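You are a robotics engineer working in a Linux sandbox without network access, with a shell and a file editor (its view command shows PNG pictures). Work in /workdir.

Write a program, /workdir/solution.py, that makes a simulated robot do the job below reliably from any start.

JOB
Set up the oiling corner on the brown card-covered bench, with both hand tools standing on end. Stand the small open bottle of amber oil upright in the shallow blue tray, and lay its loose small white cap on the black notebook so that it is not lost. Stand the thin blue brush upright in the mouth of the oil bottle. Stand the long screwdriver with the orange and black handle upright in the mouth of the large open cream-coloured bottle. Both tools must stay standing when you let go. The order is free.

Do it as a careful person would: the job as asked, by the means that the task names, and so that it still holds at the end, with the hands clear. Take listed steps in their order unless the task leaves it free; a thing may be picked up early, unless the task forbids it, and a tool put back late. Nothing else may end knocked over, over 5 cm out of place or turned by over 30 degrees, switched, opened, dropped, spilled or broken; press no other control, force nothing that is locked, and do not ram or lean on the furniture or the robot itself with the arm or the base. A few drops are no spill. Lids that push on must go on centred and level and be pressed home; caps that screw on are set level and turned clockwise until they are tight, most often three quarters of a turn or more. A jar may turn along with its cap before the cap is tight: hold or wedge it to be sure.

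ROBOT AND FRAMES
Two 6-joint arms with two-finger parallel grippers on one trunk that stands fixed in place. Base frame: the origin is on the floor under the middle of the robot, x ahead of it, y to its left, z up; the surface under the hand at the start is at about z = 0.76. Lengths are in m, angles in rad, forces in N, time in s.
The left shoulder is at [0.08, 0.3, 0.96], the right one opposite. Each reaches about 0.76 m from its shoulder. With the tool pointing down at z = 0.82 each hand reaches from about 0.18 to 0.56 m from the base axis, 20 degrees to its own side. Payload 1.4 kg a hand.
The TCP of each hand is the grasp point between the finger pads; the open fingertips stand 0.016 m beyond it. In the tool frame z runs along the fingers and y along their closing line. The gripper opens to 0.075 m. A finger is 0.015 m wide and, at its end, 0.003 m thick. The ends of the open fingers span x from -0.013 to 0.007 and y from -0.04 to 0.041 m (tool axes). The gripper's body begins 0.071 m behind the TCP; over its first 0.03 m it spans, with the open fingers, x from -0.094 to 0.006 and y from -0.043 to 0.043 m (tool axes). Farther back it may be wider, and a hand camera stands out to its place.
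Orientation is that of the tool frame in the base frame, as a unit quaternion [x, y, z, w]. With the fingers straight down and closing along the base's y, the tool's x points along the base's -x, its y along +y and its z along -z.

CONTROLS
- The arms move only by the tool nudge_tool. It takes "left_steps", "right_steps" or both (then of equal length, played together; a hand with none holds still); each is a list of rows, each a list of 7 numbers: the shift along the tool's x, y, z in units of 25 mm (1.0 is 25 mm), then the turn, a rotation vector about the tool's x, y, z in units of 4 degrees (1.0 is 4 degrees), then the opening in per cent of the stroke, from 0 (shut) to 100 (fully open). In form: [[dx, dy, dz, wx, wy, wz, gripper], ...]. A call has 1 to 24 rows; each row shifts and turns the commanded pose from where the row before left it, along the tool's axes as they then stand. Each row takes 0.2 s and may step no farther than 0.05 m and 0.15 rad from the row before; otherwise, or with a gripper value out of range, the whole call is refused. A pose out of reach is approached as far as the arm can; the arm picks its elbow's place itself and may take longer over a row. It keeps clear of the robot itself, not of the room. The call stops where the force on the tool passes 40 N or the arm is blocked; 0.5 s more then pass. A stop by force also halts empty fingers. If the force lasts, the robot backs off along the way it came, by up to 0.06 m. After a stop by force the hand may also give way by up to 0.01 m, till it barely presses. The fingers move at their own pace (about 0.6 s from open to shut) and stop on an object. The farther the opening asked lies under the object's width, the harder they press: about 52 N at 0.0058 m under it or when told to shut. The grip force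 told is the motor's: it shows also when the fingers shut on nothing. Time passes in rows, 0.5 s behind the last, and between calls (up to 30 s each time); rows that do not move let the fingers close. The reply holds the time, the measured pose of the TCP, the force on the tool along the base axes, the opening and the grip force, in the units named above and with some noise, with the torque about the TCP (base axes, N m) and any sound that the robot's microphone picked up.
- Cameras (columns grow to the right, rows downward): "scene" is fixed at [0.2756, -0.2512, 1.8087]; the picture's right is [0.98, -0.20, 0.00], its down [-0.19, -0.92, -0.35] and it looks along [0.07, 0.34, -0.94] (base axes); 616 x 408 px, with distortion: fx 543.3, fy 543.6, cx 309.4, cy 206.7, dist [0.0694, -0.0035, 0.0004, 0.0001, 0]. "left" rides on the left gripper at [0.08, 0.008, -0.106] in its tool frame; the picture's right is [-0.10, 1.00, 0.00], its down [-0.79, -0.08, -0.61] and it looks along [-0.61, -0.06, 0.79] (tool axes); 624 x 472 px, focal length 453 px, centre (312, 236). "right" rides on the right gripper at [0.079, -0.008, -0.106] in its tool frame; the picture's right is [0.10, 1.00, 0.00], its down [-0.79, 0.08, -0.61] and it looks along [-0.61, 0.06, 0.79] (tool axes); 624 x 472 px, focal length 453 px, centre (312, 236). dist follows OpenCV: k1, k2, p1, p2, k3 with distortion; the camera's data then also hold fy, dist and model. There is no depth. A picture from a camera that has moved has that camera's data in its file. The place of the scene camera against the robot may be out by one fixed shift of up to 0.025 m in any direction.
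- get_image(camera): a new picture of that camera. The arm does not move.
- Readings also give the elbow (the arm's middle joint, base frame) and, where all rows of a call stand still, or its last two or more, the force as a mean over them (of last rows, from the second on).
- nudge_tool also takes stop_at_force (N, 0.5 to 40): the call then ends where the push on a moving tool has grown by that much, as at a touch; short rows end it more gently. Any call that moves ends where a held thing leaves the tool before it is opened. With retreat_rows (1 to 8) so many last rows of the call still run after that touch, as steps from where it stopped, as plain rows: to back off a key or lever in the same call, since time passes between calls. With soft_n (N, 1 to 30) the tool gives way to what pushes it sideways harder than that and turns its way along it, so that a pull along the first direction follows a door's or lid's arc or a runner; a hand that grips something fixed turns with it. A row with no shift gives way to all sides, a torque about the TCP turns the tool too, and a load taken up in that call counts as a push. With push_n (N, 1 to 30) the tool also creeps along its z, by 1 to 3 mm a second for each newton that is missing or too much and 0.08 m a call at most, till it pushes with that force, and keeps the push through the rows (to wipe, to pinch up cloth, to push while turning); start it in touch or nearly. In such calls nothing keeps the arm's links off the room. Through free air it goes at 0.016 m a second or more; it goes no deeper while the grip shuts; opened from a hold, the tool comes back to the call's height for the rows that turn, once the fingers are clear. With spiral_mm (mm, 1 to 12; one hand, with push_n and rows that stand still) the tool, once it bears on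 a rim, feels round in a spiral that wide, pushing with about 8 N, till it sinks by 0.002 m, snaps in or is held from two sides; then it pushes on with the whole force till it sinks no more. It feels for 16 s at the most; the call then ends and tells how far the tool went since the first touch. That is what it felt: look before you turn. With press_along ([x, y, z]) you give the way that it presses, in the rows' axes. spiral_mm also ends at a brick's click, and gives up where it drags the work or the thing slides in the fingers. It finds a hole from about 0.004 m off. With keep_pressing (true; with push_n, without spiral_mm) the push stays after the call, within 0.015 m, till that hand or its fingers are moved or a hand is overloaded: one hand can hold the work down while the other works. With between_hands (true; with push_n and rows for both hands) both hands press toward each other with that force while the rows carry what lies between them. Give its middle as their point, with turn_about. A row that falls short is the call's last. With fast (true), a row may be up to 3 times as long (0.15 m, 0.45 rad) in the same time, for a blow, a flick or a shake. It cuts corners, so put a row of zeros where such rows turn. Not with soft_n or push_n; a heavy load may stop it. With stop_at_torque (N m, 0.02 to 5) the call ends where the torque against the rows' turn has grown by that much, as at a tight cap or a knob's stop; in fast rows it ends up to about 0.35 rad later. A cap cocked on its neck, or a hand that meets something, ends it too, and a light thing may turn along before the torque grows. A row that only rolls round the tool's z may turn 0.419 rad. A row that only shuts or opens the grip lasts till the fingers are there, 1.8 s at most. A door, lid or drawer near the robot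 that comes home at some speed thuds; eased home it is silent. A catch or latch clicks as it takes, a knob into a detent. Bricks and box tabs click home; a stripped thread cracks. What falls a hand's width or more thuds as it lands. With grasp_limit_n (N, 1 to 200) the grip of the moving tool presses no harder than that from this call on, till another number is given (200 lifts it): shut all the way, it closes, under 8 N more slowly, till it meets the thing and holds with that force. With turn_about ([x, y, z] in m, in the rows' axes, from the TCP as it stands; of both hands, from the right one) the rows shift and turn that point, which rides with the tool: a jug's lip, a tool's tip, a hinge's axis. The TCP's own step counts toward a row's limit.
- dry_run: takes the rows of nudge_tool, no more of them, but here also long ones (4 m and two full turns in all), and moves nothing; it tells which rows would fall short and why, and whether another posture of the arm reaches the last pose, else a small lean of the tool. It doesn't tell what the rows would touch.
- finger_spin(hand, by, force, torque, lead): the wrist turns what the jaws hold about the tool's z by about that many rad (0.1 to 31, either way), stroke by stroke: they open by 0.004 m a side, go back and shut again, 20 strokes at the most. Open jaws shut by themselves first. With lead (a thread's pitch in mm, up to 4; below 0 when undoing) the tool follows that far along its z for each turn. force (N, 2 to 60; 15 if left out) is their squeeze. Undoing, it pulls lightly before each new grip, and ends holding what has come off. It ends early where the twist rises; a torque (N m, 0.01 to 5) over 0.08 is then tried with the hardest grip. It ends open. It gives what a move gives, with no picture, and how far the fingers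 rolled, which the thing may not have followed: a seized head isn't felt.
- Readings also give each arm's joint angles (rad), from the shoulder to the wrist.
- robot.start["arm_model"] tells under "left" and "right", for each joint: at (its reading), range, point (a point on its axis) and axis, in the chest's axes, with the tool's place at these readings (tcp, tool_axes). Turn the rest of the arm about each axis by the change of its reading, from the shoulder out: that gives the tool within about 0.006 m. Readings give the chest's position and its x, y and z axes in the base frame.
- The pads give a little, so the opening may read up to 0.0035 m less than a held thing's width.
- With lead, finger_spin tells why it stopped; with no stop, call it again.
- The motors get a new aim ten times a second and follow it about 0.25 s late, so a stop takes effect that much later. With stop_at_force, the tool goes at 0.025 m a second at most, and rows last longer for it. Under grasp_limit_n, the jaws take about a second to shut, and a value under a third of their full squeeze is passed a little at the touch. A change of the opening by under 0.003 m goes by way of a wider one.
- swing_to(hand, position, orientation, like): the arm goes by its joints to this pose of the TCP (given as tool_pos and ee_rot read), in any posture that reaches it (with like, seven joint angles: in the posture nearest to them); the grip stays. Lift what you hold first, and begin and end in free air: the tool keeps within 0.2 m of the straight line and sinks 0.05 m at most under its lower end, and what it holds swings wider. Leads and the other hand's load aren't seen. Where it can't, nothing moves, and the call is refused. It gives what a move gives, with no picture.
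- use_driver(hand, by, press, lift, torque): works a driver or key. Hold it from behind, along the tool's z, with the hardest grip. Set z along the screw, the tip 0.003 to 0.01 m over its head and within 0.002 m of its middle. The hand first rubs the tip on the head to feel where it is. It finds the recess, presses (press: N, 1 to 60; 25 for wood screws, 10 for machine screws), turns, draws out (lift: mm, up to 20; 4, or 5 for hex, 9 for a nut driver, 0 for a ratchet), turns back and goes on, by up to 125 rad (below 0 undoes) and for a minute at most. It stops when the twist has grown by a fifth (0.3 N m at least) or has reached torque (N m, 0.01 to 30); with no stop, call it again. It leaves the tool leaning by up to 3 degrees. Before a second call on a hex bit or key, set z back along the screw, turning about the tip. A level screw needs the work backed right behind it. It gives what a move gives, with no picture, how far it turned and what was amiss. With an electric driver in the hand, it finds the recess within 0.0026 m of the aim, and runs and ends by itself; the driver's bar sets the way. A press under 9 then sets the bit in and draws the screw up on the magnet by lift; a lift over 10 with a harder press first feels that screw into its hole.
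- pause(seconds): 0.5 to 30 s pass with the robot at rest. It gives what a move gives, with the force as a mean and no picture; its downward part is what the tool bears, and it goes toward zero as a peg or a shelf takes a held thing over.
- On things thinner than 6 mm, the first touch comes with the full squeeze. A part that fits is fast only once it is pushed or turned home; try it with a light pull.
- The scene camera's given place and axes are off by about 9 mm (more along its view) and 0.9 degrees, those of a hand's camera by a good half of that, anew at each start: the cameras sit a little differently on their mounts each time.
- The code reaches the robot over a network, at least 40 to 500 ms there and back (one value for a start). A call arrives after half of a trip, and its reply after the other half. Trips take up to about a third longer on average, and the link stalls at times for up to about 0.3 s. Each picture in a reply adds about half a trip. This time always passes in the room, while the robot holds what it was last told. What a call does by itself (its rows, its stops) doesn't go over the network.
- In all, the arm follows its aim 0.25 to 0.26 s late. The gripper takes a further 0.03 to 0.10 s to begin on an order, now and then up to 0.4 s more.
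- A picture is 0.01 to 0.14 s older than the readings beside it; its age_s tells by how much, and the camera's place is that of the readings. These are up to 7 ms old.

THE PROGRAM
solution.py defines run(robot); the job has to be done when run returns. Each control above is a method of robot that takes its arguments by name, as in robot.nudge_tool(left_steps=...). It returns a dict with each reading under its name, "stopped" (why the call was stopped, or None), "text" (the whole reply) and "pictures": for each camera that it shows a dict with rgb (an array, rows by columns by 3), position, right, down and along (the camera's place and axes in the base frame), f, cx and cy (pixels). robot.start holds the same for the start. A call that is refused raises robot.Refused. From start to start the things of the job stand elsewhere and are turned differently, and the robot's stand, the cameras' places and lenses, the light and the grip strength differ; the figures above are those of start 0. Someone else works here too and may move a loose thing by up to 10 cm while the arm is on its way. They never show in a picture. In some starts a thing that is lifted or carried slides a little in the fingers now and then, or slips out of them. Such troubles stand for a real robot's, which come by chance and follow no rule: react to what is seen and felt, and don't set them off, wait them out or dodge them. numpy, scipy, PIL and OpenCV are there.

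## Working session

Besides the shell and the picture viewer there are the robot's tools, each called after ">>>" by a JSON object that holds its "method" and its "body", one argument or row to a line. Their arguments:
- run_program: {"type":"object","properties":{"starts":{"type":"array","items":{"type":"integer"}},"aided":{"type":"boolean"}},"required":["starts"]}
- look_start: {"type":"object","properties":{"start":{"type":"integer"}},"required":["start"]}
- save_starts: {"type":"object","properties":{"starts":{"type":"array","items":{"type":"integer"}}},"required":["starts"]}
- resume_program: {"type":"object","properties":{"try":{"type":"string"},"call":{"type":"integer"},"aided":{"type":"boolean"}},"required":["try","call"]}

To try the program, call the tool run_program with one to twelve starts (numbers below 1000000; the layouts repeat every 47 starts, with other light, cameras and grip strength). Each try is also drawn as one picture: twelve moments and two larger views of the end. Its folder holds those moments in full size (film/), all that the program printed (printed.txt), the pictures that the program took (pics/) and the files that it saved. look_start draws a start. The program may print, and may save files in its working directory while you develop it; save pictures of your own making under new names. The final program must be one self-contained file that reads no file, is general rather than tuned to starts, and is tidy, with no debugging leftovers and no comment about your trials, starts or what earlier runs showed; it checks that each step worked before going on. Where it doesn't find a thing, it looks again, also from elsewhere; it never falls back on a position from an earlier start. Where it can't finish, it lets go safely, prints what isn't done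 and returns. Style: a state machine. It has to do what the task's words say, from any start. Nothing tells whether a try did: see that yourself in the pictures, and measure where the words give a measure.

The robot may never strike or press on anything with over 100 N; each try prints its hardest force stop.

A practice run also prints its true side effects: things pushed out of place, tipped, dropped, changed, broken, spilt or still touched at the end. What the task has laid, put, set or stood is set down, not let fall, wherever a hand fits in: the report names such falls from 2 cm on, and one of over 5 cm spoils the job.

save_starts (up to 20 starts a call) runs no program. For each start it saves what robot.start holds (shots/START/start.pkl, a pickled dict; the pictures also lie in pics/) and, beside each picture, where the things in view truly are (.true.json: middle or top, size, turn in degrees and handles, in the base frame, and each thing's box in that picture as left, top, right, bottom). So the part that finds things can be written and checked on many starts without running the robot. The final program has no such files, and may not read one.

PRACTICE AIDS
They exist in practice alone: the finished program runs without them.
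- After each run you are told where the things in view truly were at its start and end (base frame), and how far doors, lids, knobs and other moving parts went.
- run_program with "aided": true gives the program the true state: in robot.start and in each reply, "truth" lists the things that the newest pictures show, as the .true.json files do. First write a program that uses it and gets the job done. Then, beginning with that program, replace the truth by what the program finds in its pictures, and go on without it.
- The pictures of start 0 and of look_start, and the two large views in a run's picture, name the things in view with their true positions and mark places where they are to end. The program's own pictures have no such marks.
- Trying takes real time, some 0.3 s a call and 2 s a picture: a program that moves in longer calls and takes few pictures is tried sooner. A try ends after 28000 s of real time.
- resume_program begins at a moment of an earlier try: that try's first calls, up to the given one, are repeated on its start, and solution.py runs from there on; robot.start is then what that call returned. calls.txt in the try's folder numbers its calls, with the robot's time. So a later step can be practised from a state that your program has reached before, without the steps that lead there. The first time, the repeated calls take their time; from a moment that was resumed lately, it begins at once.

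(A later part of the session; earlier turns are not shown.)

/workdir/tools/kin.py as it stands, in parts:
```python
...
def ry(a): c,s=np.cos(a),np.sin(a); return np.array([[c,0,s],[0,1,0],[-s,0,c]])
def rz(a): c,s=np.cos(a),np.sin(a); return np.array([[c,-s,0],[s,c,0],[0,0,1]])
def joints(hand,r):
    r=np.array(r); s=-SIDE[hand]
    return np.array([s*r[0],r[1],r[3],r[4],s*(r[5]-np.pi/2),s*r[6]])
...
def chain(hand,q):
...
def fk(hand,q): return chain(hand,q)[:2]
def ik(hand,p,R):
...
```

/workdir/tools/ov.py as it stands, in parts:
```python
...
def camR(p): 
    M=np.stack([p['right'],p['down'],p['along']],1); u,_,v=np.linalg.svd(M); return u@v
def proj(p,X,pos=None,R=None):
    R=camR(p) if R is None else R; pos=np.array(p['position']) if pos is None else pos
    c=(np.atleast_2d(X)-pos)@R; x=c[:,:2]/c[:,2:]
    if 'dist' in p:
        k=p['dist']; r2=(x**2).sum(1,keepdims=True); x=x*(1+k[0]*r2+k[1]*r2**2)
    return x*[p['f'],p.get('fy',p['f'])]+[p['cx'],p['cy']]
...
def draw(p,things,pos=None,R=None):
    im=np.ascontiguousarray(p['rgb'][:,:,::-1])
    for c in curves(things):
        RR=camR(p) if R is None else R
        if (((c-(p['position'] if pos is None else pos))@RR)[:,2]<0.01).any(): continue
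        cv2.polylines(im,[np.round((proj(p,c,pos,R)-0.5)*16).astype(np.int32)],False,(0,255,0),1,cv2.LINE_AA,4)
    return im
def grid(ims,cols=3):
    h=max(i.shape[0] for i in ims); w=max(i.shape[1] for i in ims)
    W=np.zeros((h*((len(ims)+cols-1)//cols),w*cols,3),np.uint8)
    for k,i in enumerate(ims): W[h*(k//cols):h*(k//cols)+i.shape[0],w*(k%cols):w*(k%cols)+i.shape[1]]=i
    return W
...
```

View /workdir/viz/a.png

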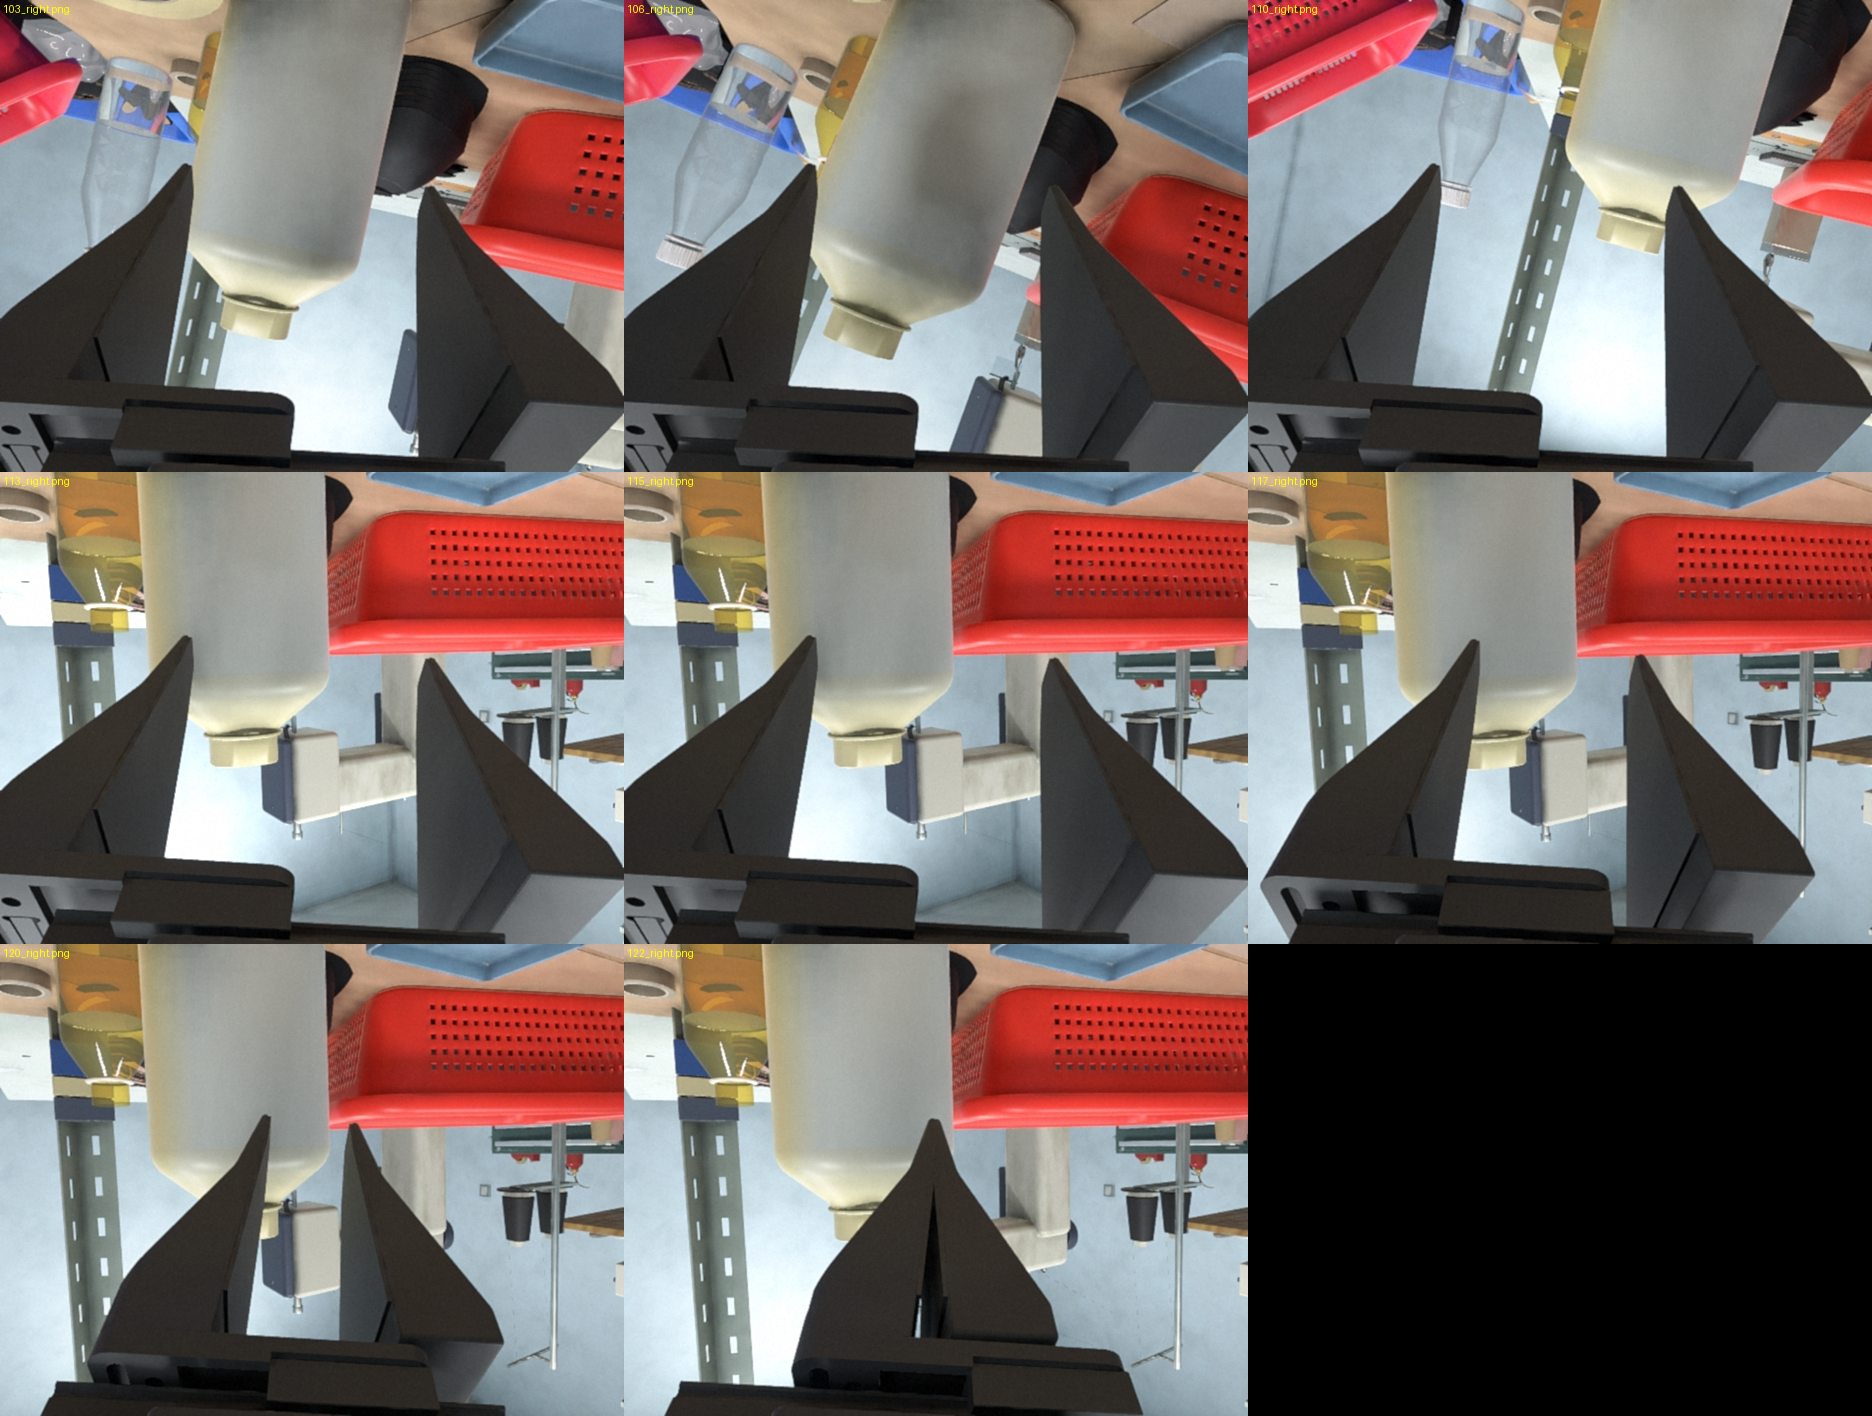

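```bash
cd /workdir; cat > tools/edge.py <<'E'
import sys,pickle,cv2,numpy as np
sys.path.insert(0,'/workdir/tools')
from kin import *
from ov import *
from scipy.ndimage import map_coordinates
from scipy.optimize import least_squares
exec(open('/workdir/tools/expcol.py').read())
np.set_printoptions(precision=4,suppress=True,linewidth=200)
def rrect(a,b,r,z,n=7):
    out=[]
    for k,(sx,sy) in enumerate([(1,1),(-1,1),(-1,-1),(1,-1)]):
        t=np.linspace(0,np.pi/2,n)+k*np.pi/2
        out.append(np.stack([sx*(a/2-r)+r*np.cos(t),sy*(b/2-r)+r*np.sin(t),0*t+z],1))
    return np.vstack(out)
def ring(r,z,n=48): t=np.arange(n)*2*np.pi/n; return np.stack([r*np.cos(t),r*np.sin(t),0*t+z],1)
def xring(r,x,n=32): return ring(r,x,n)[:,[2,0,1]]
def contour(P,uv,step=4):
    idx=cv2.convexHull(uv.astype(np.float32),returnPoints=False)[:,0]
    a,b=idx,np.roll(idx,-1); d=uv[b]-uv[a]; L=np.linalg.norm(d,axis=1); cum=np.r_[0,np.cumsum(L)]
    s=np.arange(step/2,cum[-1],step); k=np.searchsorted(cum,s,'right')-1; t=(s-cum[k])/L[k]
    n=np.stack([d[k,1],-d[k,0]],1)/L[k,None]
    return a[k],b[k],t,n
def search(F,u,n,rng):
    s=np.arange(-rng-1,rng+1.01,0.5); pts=u[:,None]+n[:,None]*s[None,:,None]-0.5
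    pr=np.stack([map_coordinates(F[...,c],[pts[...,1],pts[...,0]],order=1,mode='nearest') for c in range(F.shape[2])],-1)
    g=pr[:,:-2]-pr[:,2:]
    g=g[...,0] if F.shape[2]==1 else np.linalg.norm(g,axis=2)
    k=np.clip((g*np.exp(-0.5*(s[1:-1]/(1.5*rng))**2)).argmax(1),1,g.shape[1]-2); i=np.arange(len(u))
    a,b,c=g[i,k-1],g[i,k],g[i,k+1]; off=np.clip(0.5*(a-c)/np.minimum(a-2*b+c,-1e-9),-1,1)
    return s[1:-1][k]+off*0.5,b
def fingermask(h):
    m=np.zeros((472,624),np.uint8)
    P=[np.array([[182,150],[205,155],[185,375],[305,385],[305,445],[405,445],[405,190],[430,172],[450,180],[490,245],[624,385],[624,472],[0,472],[0,320],[135,215]])]
    if h=='left': P=[np.array([[195,200],[225,205],[228,472],[0,472],[0,400],[160,255]]),np.array([[437,183],[465,180],[510,235],[624,335],[624,472],[335,472],[335,440],[465,435]])]
    cv2.fillPoly(m,P,1); return m
E
cat > tools/ident.py <<'E'
from edge import *
def shapes(k):
    return {'bobbin tray':np.vstack([rrect(k[0],k[1],k[2],0.777),rrect(k[0],k[1],k[2],0.7755),rrect(k[3],k[4],k[5],0.7612)]),
     'lid':np.vstack([ring(k[6],0.775),ring(k[6],0.761)]),
     'masking tape roll':np.vstack([ring(0.043,0.805),ring(0.043,0.760)]),
     'tally book':np.vstack([rrect(.150,.21,.001,.774)+[0.0025,0,0],rrect(.150,.21,.001,.761)+[0.0025,0,0]]),
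     'small lint brush':np.vstack([xring(0.0045,-0.0555),xring(0.0045,0.030)])@ry(np.radians(-2)).T+[0,0,0.767]}
K0=np.array([0.11,0.075,0.008,0.104,0.069,0.006,0.014])
def place(P,t,d=(0,0,0)): return P@rz(np.radians(t['yaw'])+d[2]).T+[t['centre'][0]+d[0],t['centre'][1]+d[1],0]
def feats(p):
    L=np.log(cv2.GaussianBlur(p['rgb'].astype(np.float32),(0,0),0.7)+8)
    return {'bobbin tray':(L[...,2]-L[...,0])[...,None],'small lint brush':(L[...,2]-L[...,0])[...,None],'lid':(L[...,2])[...,None],'masking tape roll':(L[...,1]*1.3-L[...,0])[...,None]*3,'tally book':-L[...,:1]}
def measure(p,h,T,S,pos,R,rng,names,D=None):
    F=feats(p); m=fingermask(h); obs=[]
    for n in names:
        P=place(S[n],T[n],D[n] if D else (0,0,0))
        if (((P-pos)@R)[:,2]<0.03).any(): continue
        uv=proj(p,P,pos,R); a,b,t,nn=contour(P,uv,3)
        za,zb=[((P[i]-pos)@R)[:,2] for i in(a,b)]; t=t*za/(t*za+(1-t)*zb)
        X=P[a]*(1-t[:,None])+P[b]*t[:,None]; u=proj(p,X,pos,R)
        ok=(u[:,0]>6)&(u[:,0]<618)&(u[:,1]>6)&(u[:,1]<466)
        ok[ok]&=m[u[ok,1].astype(int),u[ok,0].astype(int)]==0
        if n in('lid','masking tape roll'): ok&=X[:,2]>P[:,2].max()-1e-4
        if ok.sum()<5: continue
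        d,g=search(F[n],u[ok],nn[ok],rng); good=g>0.04
        obs.append((n,a[ok][good],b[ok][good],t[ok][good],(u[ok]+nn[ok]*d[:,None])[good],nn[ok][good]))
    return obs
def resid(p,obs,T,S,pos,R,D=None):
    out=[]
    for n,a,b,t,u,nn in obs:
        P=place(S[n],T[n],D[n] if D else (0,0,0)); X=P[a]*(1-t[:,None])+P[b]*t[:,None]
        out.append(((proj(p,X,pos,R)-u)*nn).sum(1))
    return np.concatenate(out)
def solve(p,h,T,S,names,D=None,init=None):
    pos0,R0=np.array(p['position']),camR(p); x=np.zeros(6)
    ap=lambda x:(pos0+x[:3],Rot.from_rotvec(x[3:]).as_matrix()@R0)
    if init is None:
        F=feats(p)['bobbin tray'][...,0]; F=np.clip((F-0.1)/0.15,-1,1)*(F<0.9)*(1-fingermask(h))
        uv=proj(p,place(S['bobbin tray'],T['bobbin tray'])); m=np.zeros((472,624),np.uint8); cv2.fillConvexPoly(m,cv2.convexHull(uv.astype(np.int32)),1)
        tm=(2*m.astype(np.float32)-cv2.dilate(m,np.ones((21,21))).astype(np.float32))
        sc=cv2.matchTemplate(np.pad(F,70).astype(np.float32),tm,cv2.TM_CCORR); j,i=np.unravel_index(sc.argmax(),sc.shape)
        c=uv.mean(0); r0=np.r_[(c-[312,236])/453,1]; r1=np.r_[(c+[i-70,j-70]-[312,236])/453,1]
        x[3:]=R0@np.cross(r1/np.linalg.norm(r1),r0/np.linalg.norm(r0)); sched=[(12,names[:2]),(8,names[:2]),(8,names),(4,names),(2.5,names),(2.5,names)]
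    else: x=init.copy(); sched=[(2.5,names)]*2
    for rng,nm in sched:
        obs=measure(p,h,T,S,*ap(x),rng,nm,D)
        x=least_squares(lambda x:np.r_[resid(p,obs,T,S,*ap(x),D),x[:3]/0.03,x[3:]/0.1],x,loss='cauchy',f_scale=max(rng/6,0.4),x_scale=0.01).x
    return x,ap(x),obs
def load(run):
    log=pickle.load(open(run+'/log.pkl','rb')); T={t['name']:t for t in log[0][1]['truth'] if 'size' in t}
    V=[(l[0],l[1]['pictures'][l[0]],l[3],l[2]) for l in log[1:] if l[0] in('left','right')]
    return T,V
if __name__=='__main__':
    T,V=load(sys.argv[1]); S=shapes(K0); names=['bobbin tray','lid','masking tape roll','tally book']
    sel=[v for i,v in enumerate(V) if i<26 or 34<=i<54]
    res=[solve(p,h,T,S,names) for h,p,r,c in sel]
    xs=np.array([r[0] for r in res]); k=K0.copy(); D={n:np.zeros(3) for n in names}
    for it in range(8):
        def f(z):
            S=shapes(z[:7]); DD={n:z[7+3*i:10+3*i] for i,n in enumerate(names)}
            return np.r_[np.concatenate([resid(v[1],r[2],T,S,*r[1],DD) for v,r in zip(sel,res)]),(z[7:].reshape(-1,3)/[1e-4,1e-4,1e-3]).ravel(),(z[:2]-K0[:2])/2e-5]
        z=least_squares(f,np.r_[k,np.concatenate([D[n] for n in names])],loss='soft_l1',f_scale=0.5,x_scale=0.001).x
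        k=z[:7]; D={n:z[7+3*i:10+3*i] for i,n in enumerate(names)}; S=shapes(k)
        res=[solve(v[1],v[0],T,S,names,D,r[0]) for v,r in zip(sel,res)]
    print(k,D)
    for v,r in zip(sel,res):
        e=resid(v[1],r[2],T,S,*r[1],D); print(v[0][0],joints(v[0],v[2][v[0]+'_joint angles']).round(2),(r[0][:3]*1000).round(1),np.degrees(r[0][3:]).round(2),len(e),'%.2f %.2f'%(np.median(np.abs(e)),(np.abs(e)<1).mean()))
    pickle.dump([(v[0],v[2],v[3],r[1],np.array(v[1]['position']),camR(v[1])) for v,r in zip(sel,res)],open(sys.argv[1]+'/poses.pkl','wb'))
    cv2.imwrite('viz/a.png',grid([draw(v[1],T.values(),*r[1]) for v,r in list(zip(sel,res))[::8]]))
E
time python3 tools/ident.py runs/005_start0
```

```text
[0.1098 0.0753 0.0088 0.1042 0.068  0.0041 0.0135] {'bobbin tray': array([-0.    , -0.    ,  0.0004]), 'lid': array([0.0005, 0.0001, 0.    ]), 'masking tape roll': array([-0.0006,  0.0005, -0.    ]), 'tally book': array([-0.0008, -0.    ,  0.0093])}
r [ 0.82 -0.01  2.02  0.69  0.03  0.25] [-1.   0.9  3.8] [-4.14  0.62 -3.23] 275 0.26 0.89
r [ 0.76 -0.15  2.36  0.4  -0.2  -0.36] [-5.8 -5.   5.8] [-4.03  1.4  -3.39] 240 0.25 0.81
r [ 0.83  0.14  1.82  0.85  0.15 -0.06] [0.2 1.5 5.6] [-3.96  0.32 -2.84] 208 0.26 0.95
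r [ 0.59  0.24  1.79  0.88 -0.39  1.19] [13.2  5.7 -1.4] [-4.73  2.34 -2.12] 165 0.18 0.88
r [0.89 0.22 1.9  0.62 0.13 0.52] [ 2.5  0.7 -2. ] [-3.77 -0.06 -3.29] 236 0.26 0.86
r [1.04 0.53 1.6  0.82 0.52 0.57] [ 5.2 -3.  -0.8] [-3.02 -1.22 -2.33] 208 0.30 0.88
r [ 0.65 -0.24  2.72  0.01 -0.23 -0.86] [ -8.7 -10.8   4.2] [-3.31  2.48 -3.52] 261 0.33 0.77
r [0.82 0.17 1.9  0.76 0.07 0.82] [ 5.5  2.8 -1.8] [-4.1   0.23 -3.07] 208 0.20 0.96
r [ 0.84  0.5   1.27  1.31  0.35 -0.95] [3.2 2.6 6.7] [-3.65  0.08 -1.85] 198 0.25 0.96
r [1.06 0.16 1.94 0.71 0.4  0.7 ] [ 3.1  0.7 -4.2] [-3.78 -1.22 -3.02] 214 0.26 0.86
r [ 0.75  0.17  2.    0.54 -0.13  0.11] [-0.9  1.1  6.3] [-4.43  1.02 -2.98] 283 0.24 0.91
r [0.81 0.53 1.34 1.16 0.09 0.31] [3.4 3.7 3.9] [-4.26 -0.16 -2.61] 243 0.28 0.91
r [1.11 0.32 1.69 0.99 0.4  1.2 ] [ 9.6 -2.1 -5.6] [-3.77 -1.4  -2.38] 190 0.28 0.87
r [0.87 0.2  1.84 0.83 0.09 0.05] [-1.5  1.9  5.7] [-4.3  -0.15 -2.75] 187 0.21 0.95
r [ 0.6   0.25  1.7   1.01 -0.15  0.48] [2.1 6.7 4.5] [-4.43  0.94 -2.6 ] 220 0.28 0.94
r [ 0.95  0.38  1.62  1.02  0.24 -0.28] [ 3.8 -2.3  4.7] [-3.43 -0.54 -2.09] 182 0.35 0.85
r [1.19 0.64 1.38 1.14 0.48 0.63] [ 5.   0.9 -4. ] [-3.39 -2.83 -2.34] 200 0.27 0.86
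r [0.98 0.14 2.01 0.6  0.33 0.18] [-1.4  1.5  1.4] [-3.89 -0.57 -3.01] 252 0.28 0.85
r [0.98 0.71 1.27 1.28 0.1  1.18] [ 9.8 -0.1 -4.7] [-4.18 -1.66 -1.72] 136 0.16 0.98
r [ 0.84  0.57  1.51  0.91  0.03 -0.01] [2.1 2.8 7.6] [-4.76  0.2  -2.45] 217 0.19 0.96
r [ 1.12  0.48  1.57  1.08  0.41 -0.  ] [0.8 2.3 0.8] [-3.61 -2.25 -2.44] 179 0.24 0.98
r [ 0.82  0.55  1.39  1.21 -0.03  0.76] [6.6 4.2 0.2] [-4.58 -0.48 -1.9 ] 195 0.16 0.97
r [ 0.78  0.57  1.28  1.13  0.13 -1.38] [ 1.4 -0.7  4.7] [-3.9   0.9  -1.79] 274 0.19 0.92
r [0.94 0.54 1.32 1.23 0.4  0.49] [4.6 3.8 1. ] [-4.15 -1.01 -2.22] 172 0.17 0.98
r [1.06 0.52 1.55 0.97 0.56 0.79] [ 7.2 -1.8 -1.4] [-3.43 -1.23 -2.07] 218 0.29 0.88
r [ 0.63  0.32  1.64  0.97 -0.44  1.4 ] [18.4  3.1 -3.6] [-4.62  2.89 -1.75] 177 0.21 0.89
l [-0.82  0.6   1.34  1.23 -0.34  0.37] [ 4.9  3.1 -3.9] [ 1.55  0.62 -0.66] 201 0.26 0.82
l [-0.83  0.74  1.2   1.37 -0.3  -1.69] [  1.7  -0.3 -12.8] [ 1.18 -1.96 -0.63] 370 0.32 0.86
l [-0.44 -0.23  2.5   0.22  0.24  0.58] [-5.4 -0.2 -4.8] [ 2.31 -0.19  0.3 ] 159 0.26 0.84
l [-0.81  0.41  1.34  1.28 -0.06 -1.13] [ -4.7  -3.7 -14.5] [ 1.86 -1.99 -0.48] 254 0.17 0.96
l [-0.73  0.69  1.09  1.25 -0.12  1.04] [-5.1  1.8 -4.1] [ 2.23 -0.54 -0.34] 250 0.15 0.97
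l [-1.08  0.03  2.11  0.7  -0.45 -1.09] [  0.9  -0.6 -15.9] [ 1.93 -2.35 -0.53] 227 0.36 0.65
l [-0.73 -0.06  2.15  0.63 -0.01 -1.52] [ -2.5  -6.3 -14.9] [ 2.11 -2.21 -0.19] 226 0.17 1.00
l [-0.79  0.14  1.92  0.82 -0.13 -1.37] [ -2.4  -3.9 -15.9] [ 2.02 -2.37 -0.4 ] 286 0.24 0.93
l [-0.82  0.52  1.34  1.23 -0.14 -1.49] [ -1.3  -2.1 -14.8] [ 1.7  -2.   -0.52] 284 0.19 0.90
l [-1.17  0.1   2.04  0.82 -0.54 -1.5 ] [ -0.5   3.8 -20.5] [ 1.63 -3.38 -1.39] 253 0.33 0.81
l [-0.42  0.17  1.73  1.12  0.33 -1.37] [  5.5 -13.3  -8.2] [2.6  0.08 0.16] 258 0.21 0.87
l [-0.54  0.16  1.8   0.92  0.25 -0.69] [-4.6 -6.7 -8.8] [ 2.12 -1.03  0.13] 248 0.21 0.95
l [-0.4  -0.23  2.64  0.04  0.4   0.41] [-11.7  -4.9  -6.2] [ 2.61 -0.74  1.46] 162 0.29 0.77
l [-0.64 -0.23  2.47  0.35  0.04  0.77] [-3.7  2.2 -5.1] [ 2.39 -0.53  0.4 ] 163 0.26 0.87
l [-1.09  0.53  1.44  1.23 -0.33 -1.21] [ -2.8   2.4 -18.6] [ 1.35 -2.8  -1.16] 252 0.29 0.85
l [-1.06  0.39  1.62  1.08 -0.36 -0.96] [ -4.    0.3 -16.5] [ 1.71 -2.38 -1.04] 239 0.27 0.75
l [-0.36 -0.09  2.44  0.25  0.39  0.77] [-5.5  1.7 -3.2] [2.42 0.36 0.38] 168 0.26 0.87
l [-0.6   0.07  2.25  0.48 -0.08 -1.04] [ -1.4  -4.3 -11.7] [ 1.78 -1.52 -0.04] 336 0.21 0.79
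l [-0.4   0.58  1.23  1.36  0.3   0.76] [-7.  -0.6 -3.3] [ 1.95 -0.33 -0.7 ] 182 0.21 0.97
l [-0.64  0.61  1.11  1.3   0.12 -1.14] [ -4.9  -5.9 -12.5] [ 1.99 -1.65 -0.18] 216 0.24 0.74
real	0m22.766s
user	0m21.938s
sys	0m0.521s
```

View /workdir/viz/a.png

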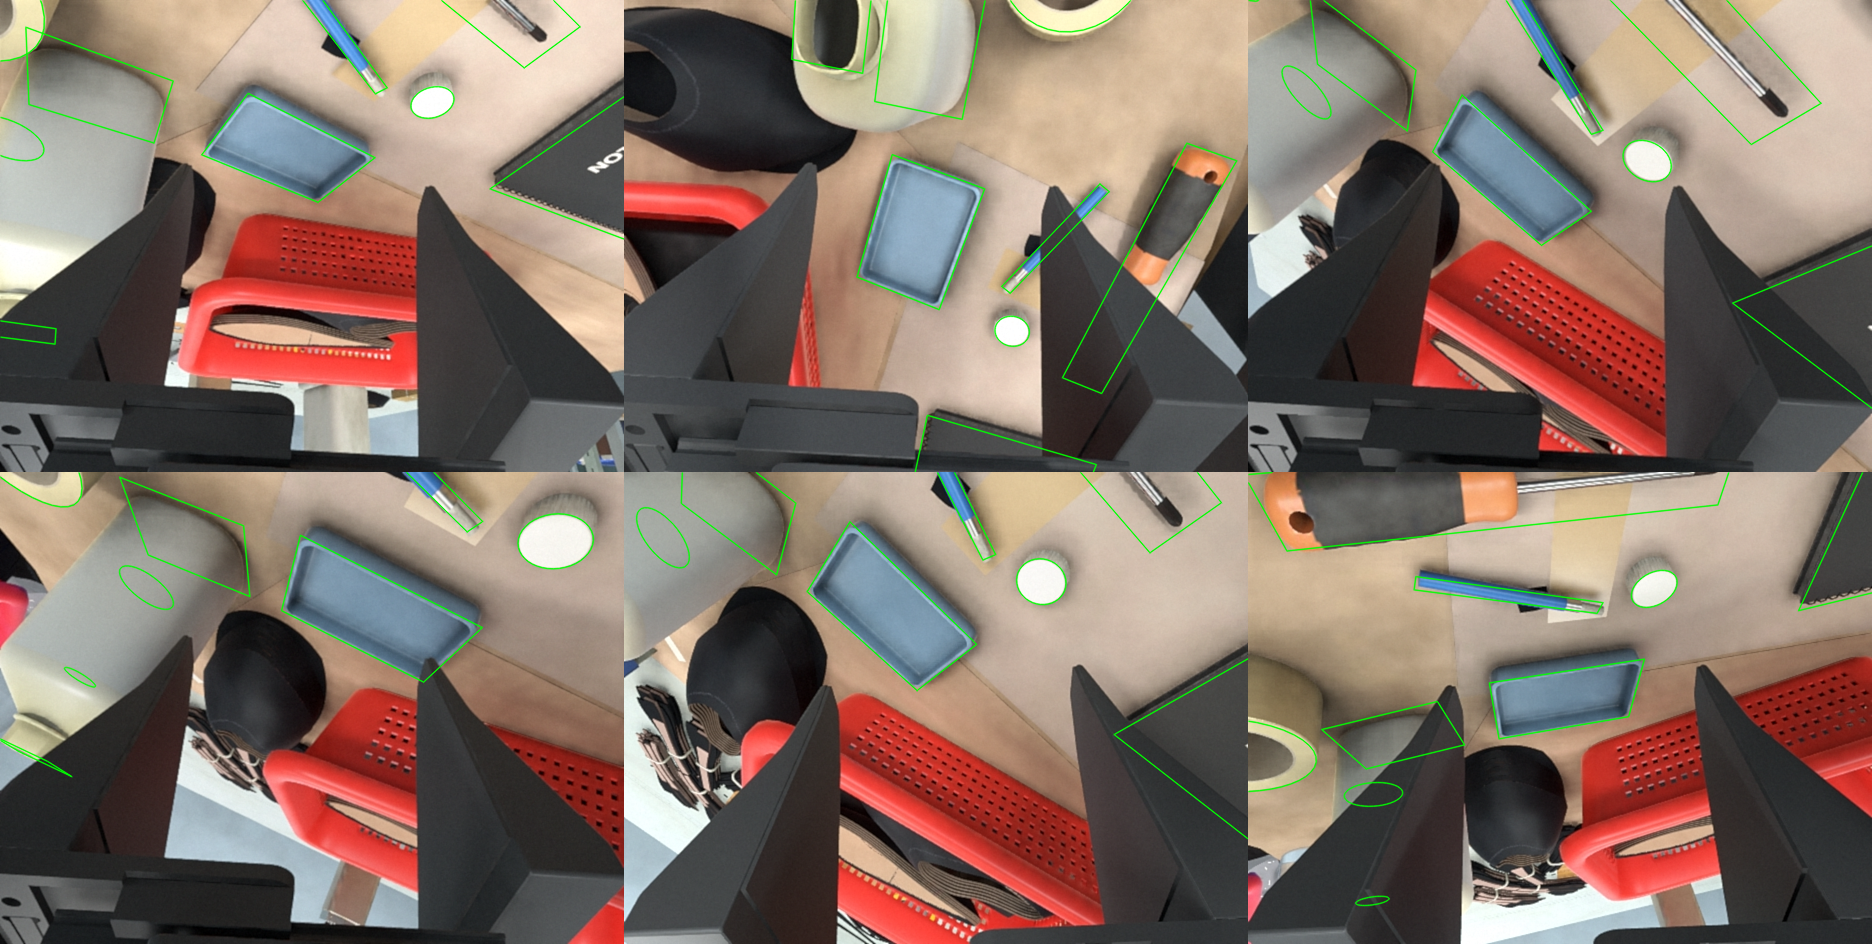

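```bash
cd /workdir; cat > tools/fitmodel.py <<'E'
from edge import *
P=pickle.load(open(sys.argv[1]+'/poses.pkl','rb'))
def grav(h,q):
    p,R,pts,ax=chain(h,q); b,sh,el,w1,w2,_=pts
    masses=[(1.4,(sh+el)/2,1),(1.0,(el+w1)/2,2),(0.45,(w1+w2)/2,3),(0.4,w2,4),(0.7,w2+R[:,2]*0.06+R[:,0]*0.01,5)]
    return np.array([sum(np.dot(np.cross(c-pts[j],[0,0,-9.81*m]),ax[j]) for m,c,k in masses if k>=j) for j in range(6)])
for h in('right','left'):
    D=[d for d in P if d[0]==h]
    if not D: continue
    mc=[];mR=[]
    for _,r,cmd,_,pos,R in D:
        p,Rt=fk(h,joints(h,r[h+'_joint angles'])); mc.append(Rt.T@(pos-p)); mR.append(Rt.T@R)
    mc=np.mean(mc,0); mR=Rot.from_matrix(mR).mean().as_matrix(); print(h,mc,'\n',mR.T)
    Q=[ik(h,pos-R@mR.T@mc,R@mR.T) for _,_,_,_,pos,R in D]
    QC=[ik(h,*d[2][h]) for d in D]
    G=[grav(h,q) for q in Q]
    def res(x,mode):
        out=[]
        for i,(d,q,g) in enumerate(zip(D,Q,G)):
            dq=x[:6].copy()
            if 'c' in mode: dq+=x[12:18]*g
            if 'b' in mode: dq+=x[18:24]*np.sign(QC[i]-QC[i-1])
            if 'e' in mode: dq+=x[24:30]*(QC[i]-q)
            if 's' in mode: dq+=x[30:36]*(q-np.mean(Q,0))
            p,R=fk(h,q+dq)
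            if 't' in mode: p=p+x[36:39]
            pc=p+R@(mc+x[6:9]); Rc=R@Rot.from_rotvec(x[9:12]).as_matrix()@mR
            pt,Rt=d[3]; X=np.array([0.39,0.03,0.77])
            out.append(np.r_[(Rc@Rt.T@(X-pt)+pc-X)*1000,np.degrees(Rot.from_matrix(Rc@Rt.T).as_rotvec())])
        return np.array(out)
    for mode in ('','c','t','b','e','s','ct','cb','ce','cbt'):
        r=least_squares(lambda x:np.r_[(res(x,mode)/[.5,.5,.5,.2,.2,.2]).ravel(),x[:24]/0.1,x[24:]/1],np.zeros(39),loss='soft_l1')
        x=r.x; print('%4s'%mode,res(x,mode).std(0).round(2),'off',np.degrees(x[:6]).round(2),'cam',(x[6:9]*1e3).round(1),np.degrees(x[9:12]).round(2))
        for k,sl,sc in(('c',slice(12,18),57.3),('b',slice(18,24),57.3),('e',slice(24,30),1),('s',slice(30,36),1),('t',slice(36,39),1000)):
            if k in mode: print('        ',k,(x[sl]*sc).round(3))
E
cd tools; python3 fitmodel.py ../runs/005_start0
```

```text
right [ 0.08   -0.0078 -0.1071] 
 [[ 0.0984  0.9951 -0.0001]
 [-0.7873  0.0778 -0.6117]
 [-0.6087  0.0603  0.7911]]
     [1.8  2.38 1.92 0.25 0.6  0.22] off [-0.59  0.84 -0.62  2.63  2.87  0.75] cam [-3.8  5.7 -1.1] [0.44 0.19 0.71]
   c [1.2  1.82 1.14 0.4  0.43 0.21] off [-0.96  2.86 -1.55  2.98  2.25  0.6 ] cam [-1.3  5.4 -2.3] [ 0.67 -0.42  0.56]
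         c [-0.    -0.121 -0.041  0.733 -1.734  6.137]
   t [1.12 1.02 0.91 0.39 0.42 0.24] off [-0.46 -0.06  2.83  0.76  2.37  0.87] cam [-0.2  5.7 -4.6] [ 0.56 -0.4   0.83]
         t [12.028  7.518  6.457]
   b [1.45 1.88 1.52 0.19 0.53 0.22] off [-0.47  1.43 -1.32  2.94  3.    0.82] cam [-2.5  4.7 -1.6] [0.27 0.07 0.79]
         b [-0.231 -0.087  0.039 -0.148 -0.112 -0.053]
   e [1.69 2.25 1.63 0.23 0.53 0.23] off [-0.58  1.3  -1.2   2.86  2.98  0.79] cam [-2.5  4.9 -1.5] [0.27 0.12 0.76]
         e [-0.585 -0.138  0.005 -0.326 -0.091 -0.291]
   s [1.07 0.94 0.89 0.33 0.39 0.33] off [-0.93  3.05 -1.89  2.33  2.6   0.65] cam [ 0.2  3.5 -8.8] [ 0.32 -0.49  0.62]
         s [-0.045 -0.024  0.001  0.002  0.003 -0.   ]
  ct [1.02 1.06 0.91 0.4  0.38 0.21] off [-0.47  0.01  2.16  1.14  2.32  0.85] cam [-0.   5.7 -4.3] [ 0.57 -0.49  0.81]
         c [ 0.     0.01   0.03   0.229 -0.221  8.819]
         t [11.625  6.825  5.356]
  cb [0.96 1.47 0.82 0.33 0.38 0.25] off [-0.88  3.82 -3.11  2.79  2.49  0.64] cam [-0.3  4.4 -6. ] [ 0.34 -0.56  0.61]
         c [ 0.    -0.152  0.241 -0.112 -3.294  3.971]
         b [-0.303 -0.033  0.048 -0.002 -0.341 -0.042]
  ce [1.22 1.61 0.85 0.34 0.41 0.24] off [-0.99  3.47 -2.65  2.68  2.41  0.63] cam [-0.8  4.5 -5.4] [ 0.42 -0.42  0.59]
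         c [ 0.    -0.138  0.175  0.247 -2.681  4.39 ]
         e [-0.855 -0.085  0.055  0.087 -0.484 -0.323]
 cbt [0.75 0.94 0.8  0.33 0.37 0.22] off [-0.43  0.96  0.4   1.64  2.56  0.86] cam [ 0.2  4.9 -5.9] [ 0.37 -0.5   0.83]
         c [ 0.    -0.018  0.167 -0.172 -1.032  4.729]
         b [-0.233 -0.077 -0.013 -0.053 -0.217 -0.011]
         t [9.218 5.482 3.525]
left [ 0.0791  0.0076 -0.1062] 
 [[-0.0968  0.9953  0.0007]
 [-0.7873 -0.0761 -0.6119]
 [-0.609  -0.0597  0.7909]]
     [1.13 1.28 1.32 0.42 0.58 0.4 ] off [-0.46  0.03  0.74 -0.18 -2.34  0.09] cam [ 3.9 -4.4  6. ] [ 0.42 -0.37  0.12]
   c [0.9  1.25 1.35 0.39 0.61 0.39] off [-0.42 -0.3  -0.45  0.   -2.29  0.12] cam [ 4.1 -4.4  7. ] [ 0.38 -0.36  0.15]
         c [ 0.     0.033  0.189  0.509 -0.162  3.982]
   t [1.14 1.17 1.29 0.43 0.57 0.4 ] off [-0.46 -0.04  1.16 -0.48 -2.32  0.09] cam [ 4.3 -4.2  6. ] [ 0.42 -0.39  0.12]
         t [ 1.104 -0.869  1.557]
   b [0.89 1.12 1.14 0.4  0.59 0.4 ] off [-0.43  0.07  0.67 -0.19 -2.27  0.13] cam [ 4.5 -4.3  6.1] [ 0.4  -0.38  0.17]
         b [-0.1   -0.106 -0.097 -0.133  0.011 -0.104]
   e [1.07 1.08 1.2  0.42 0.59 0.44] off [-0.48  0.24  0.44 -0.1  -2.37  0.11] cam [ 4.5 -4.2  5.6] [ 0.45 -0.36  0.14]
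         e [-0.491 -0.035  0.198  0.033  0.019 -0.285]
   s [1.01 1.   1.3  0.41 0.6  0.48] off [-0.42  0.4   0.9  -0.72 -2.34  0.12] cam [ 4.4 -4.3  3.2] [ 0.38 -0.36  0.16]
         s [-0.011 -0.016 -0.011 -0.005  0.002 -0.002]
  ct [0.93 1.18 1.27 0.41 0.6  0.39] off [-0.27 -1.21 -0.17  0.07 -2.27  0.19] cam [ 4.3 -4.   5.7] [ 0.43 -0.35  0.22]
         c [0.    0.083 0.232 0.525 0.169 4.517]
         t [ 1.677 -2.616 -1.879]
  cb [0.69 1.13 1.17 0.42 0.59 0.41] off [-0.43  0.05 -0.43 -0.15 -2.29  0.14] cam [ 4.8 -4.3  6.1] [ 0.4  -0.42  0.18]
         c [-0.     0.013  0.192  0.141 -0.584  3.071]
         b [-0.124 -0.128 -0.11  -0.117 -0.03  -0.107]
  ce [0.88 1.16 1.18 0.39 0.62 0.43] off [-0.46 -0.29 -0.53  0.09 -2.35  0.13] cam [ 4.6 -4.3  7. ] [ 0.43 -0.33  0.16]
         c [0.    0.044 0.165 0.395 0.393 2.617]
         e [-0.534 -0.07   0.191  0.054 -0.058 -0.304]
 cbt [0.71 1.04 1.1  0.43 0.59 0.4 ] off [-0.29 -0.88 -0.05 -0.28 -2.27  0.21] cam [ 5.1 -3.8  5.4] [ 0.45 -0.41  0.24]
         c [-0.     0.065  0.259  0.178  0.143  3.394]
         b [-0.143 -0.141 -0.123 -0.119 -0.06  -0.101]
         t [ 1.98  -2.862 -0.317]
```

```bash
cd /workdir/tools; cat > trk.py <<'E'
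from edge import *
P=pickle.load(open(sys.argv[1]+'/poses.pkl','rb'))
for h in('right',):
    D=[d for d in P if d[0]==h]; prev=None
    for d in D[:14]:
        q=joints(h,d[1][h+'_joint angles']); qc=ik(h,*d[2][h])
        if prev is not None: print(np.degrees(q-qc).round(2),np.sign(qc-prev).astype(int),((np.array(d[1][h+'_tool_pos'])-d[2][h][0])*1e3).round(1),d[1][h+'_ft_force'])
        prev=qc
E
python3 trk.py ../runs/005_start0
cat > calib0.py <<'E'
from edge import *
from ident import load
def calibrated(run):
    P=pickle.load(open(run+'/poses.pkl','rb')); out={}
    for h in('right','left'):
        D=[d for d in P if d[0]==h]; mc=[];mR=[]
        for _,r,cmd,_,pos,R in D:
            p,Rt=fk(h,joints(h,r[h+'_joint angles'])); mc.append(Rt.T@(pos-p)); mR.append(Rt.T@R)
        mc=np.mean(mc,0); mR=Rot.from_matrix(mR).mean().as_matrix()
        def cam(x,pos,R,h=h,mc=mc,mR=mR):
            q=ik(h,pos-R@mR.T@mc,R@mR.T); p,R=fk(h,q+x[:6]); p=p+x[12:15]
            return p+R@(mc+x[6:9]),R@Rot.from_rotvec(x[9:12]).as_matrix()@mR
        def res(x):
            o=[]
            for d in D:
                pc,Rc=cam(x,d[4],d[5]); pt,Rt=d[3]; X=np.array([0.39,0.03,0.77])
                o.append(np.r_[(Rc@Rt.T@(X-pt)+pc-X)*2000,5*np.degrees(Rot.from_matrix(Rc@Rt.T).as_rotvec())])
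            return np.r_[np.ravel(o),x/np.r_[[.05]*6,[.004]*3,[.006]*3,[.003]*3]]
        x=least_squares(res,np.zeros(15),loss='soft_l1').x
        out[h]=(lambda p,x=x,cam=cam:cam(x,np.array(p['position']),camR(p)),mc+x[6:9],Rot.from_rotvec(x[9:12]).as_matrix()@mR)
    return out
def slab(p,pose,origin,ex,ey,w,hh,res):
    X=origin+(np.arange(w)-w/2+.5)[None,:,None]*res*np.array(ex)+(np.arange(hh)-hh/2+.5)[:,None,None]*res*np.array(ey)
    u=(proj(p,X.reshape(-1,3),*pose)-0.5).reshape(hh,w,2).astype(np.float32)
    im=cv2.remap(np.ascontiguousarray(p['rgb'][:,:,::-1]),u[...,0],u[...,1],cv2.INTER_CUBIC)
    st=int(round(0.01/res))
    im[hh//2%st::st,::4]=(0,255,0); im[::4,w//2%st::st]=(0,255,0); im[hh//2,::2]=(0,0,255); im[::2,w//2]=(0,0,255)
    return im
E
cat > m1.py <<'E'
from calib0 import *
run='../runs/005_start0'; T,V=load(run); C=calibrated(run)
def best(X,n=2,key=None):
    c=[]
    for h,p,r,_ in V:
        pose=C[h][0](p); u=proj(p,X,*pose); z=(X-pose[0])@pose[1][:,2]
        if (z>0.03).all() and (u>3).all() and (u<[620,468]).all() and not fingermask(h)[u[:,1].astype(int),u[:,0].astype(int)].any(): c.append((z.mean() if key is None else key(pose),p,pose))
    c.sort(key=lambda a:a[0]); return c[:n]
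ims=[]
for n,L in(('cross screwdriver',0.09),('small lint brush',0.05)):
    t=T[n]; c=np.array(t['centre']); ex=rz(np.radians(t['yaw']))[:,0]
    for _,p,pose in best(np.array([c-ex*L,c+ex*L,c]),2):
        v=c-pose[0]; ey=np.cross(ex,v); ey/=np.linalg.norm(ey)
        ims.append(slab(p,pose,c,ex,ey,900,200,0.00025))
cv2.imwrite('../viz/a.png',grid(ims,2))
ims=[]
g=np.array(T['large glue bottle']['centre']); o=np.array(T['small oil bottle']['centre'])
for i,c in((26,g),(29,g),(29,o)):
    h,p,_,_=V[i]; pose=C[h][0](p); v=c-pose[0]; ex=np.cross(v,[0,0,1]); ex/=np.linalg.norm(ex); print(np.degrees(np.arctan2(v[1],v[0])),pose[0])
    ims.append(slab(p,pose,np.r_[c[:2],0.86],ex,[0,0,-1],480,720,0.00025))
cv2.imwrite('../viz/b.png',grid(ims,3))
ims=[]
for c,z in((g,0.932),(o,0.858)):
    for _,p,pose in best(np.array([[c[0],c[1],z]]),4,lambda pose:-(pose[0][2]-z)/np.linalg.norm(pose[0]-[c[0],c[1],z])):
        ims.append(slab(p,pose,np.r_[c[:2],z],rz(np.radians(98))[:,0],rz(np.radians(98))[:,1],400,400,0.0002))
cv2.imwrite('../viz/c.png',grid(ims,4))
E
python3 m1.py
```

```text
[ 0.37  0.56 -0.46  0.35  0.47  0.44] [-1 -1  1 -1 -1 -1] [-0.5  0.8 -1. ] [1.7, 2.4, -0.2]
[-0.21 -0.57  0.79 -0.79 -0.17 -0.54] [ 1  1 -1  1  1  1] [-0.  -1.  -0.6] [-1.9, -4.1, -1.1]
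[ 0.41 -0.16  0.05 -0.03  0.4  -0.26] [-1  1 -1  1 -1  1] [-1.3  0.4  0.1] [-2.1, -1.9, 0.1]
[-0.12  1.06 -0.87  0.75 -0.22  0.59] [ 1 -1  1 -1  1 -1] [ 0.5  0.9 -2.9] [2.3, 2.9, 0.5]
[-0.02 -0.27  0.33 -0.37 -0.38 -0.26] [ 1  1 -1  1  1  1] [-0.4  0.6  0.6] [-1.9, -4.7, -0.4]
[ 0.13  0.47 -0.15  0.27  0.2   0.39] [-1 -1  1 -1 -1 -1] [-0.9 -0.6 -2. ] [1.8, 2.3, 0.1]
[-0.12 -0.34  0.18 -0.07 -0.21 -0.03] [ 1  1 -1  1  1  1] [-0.6 -0.1  1.1] [-1.4, -3.7, -0.9]
[-0.07 -0.19 -0.1   0.07 -0.52  0.54] [ 1  1 -1  1  1 -1] [-1.4  0.2  1. ] [-3.4, -5.8, -2.0]
[-0.25  1.08 -0.44  0.31 -0.29 -0.28] [ 1 -1  1 -1  1  1] [ 0.5 -0.1 -4.5] [1.7, 2.4, 0.8]
[ 0.58 -0.36 -0.11 -0.16  0.62  0.44] [-1  1  1 -1 -1 -1] [0.2 2.5 2.8] [-0.6, 0.5, 0.9]
[-0.13 -0.88  1.09 -0.86 -0.22 -0.21] [ 1  1 -1  1  1  1] [-0.6 -0.6  0.4] [-3.6, -3.9, -1.8]
[-0.45  0.66 -0.28  0.06 -0.72 -0.7 ] [ 1 -1  1 -1  1  1] [ 0.5 -0.9 -3.3] [1.6, 2.6, 0.6]
[ 0.22  0.88 -0.47  0.41  0.55  0.24] [-1 -1  1 -1 -1 -1] [ 0.2  0.3 -2.7] [-0.4, 1.2, -0.2]
-0.08051176749689916 [ 0.2251 -0.1237  0.8813]
20.901500709734147 [ 0.233  -0.2099  0.8865]
6.802097827383029 [ 0.233  -0.2099  0.8865]
```

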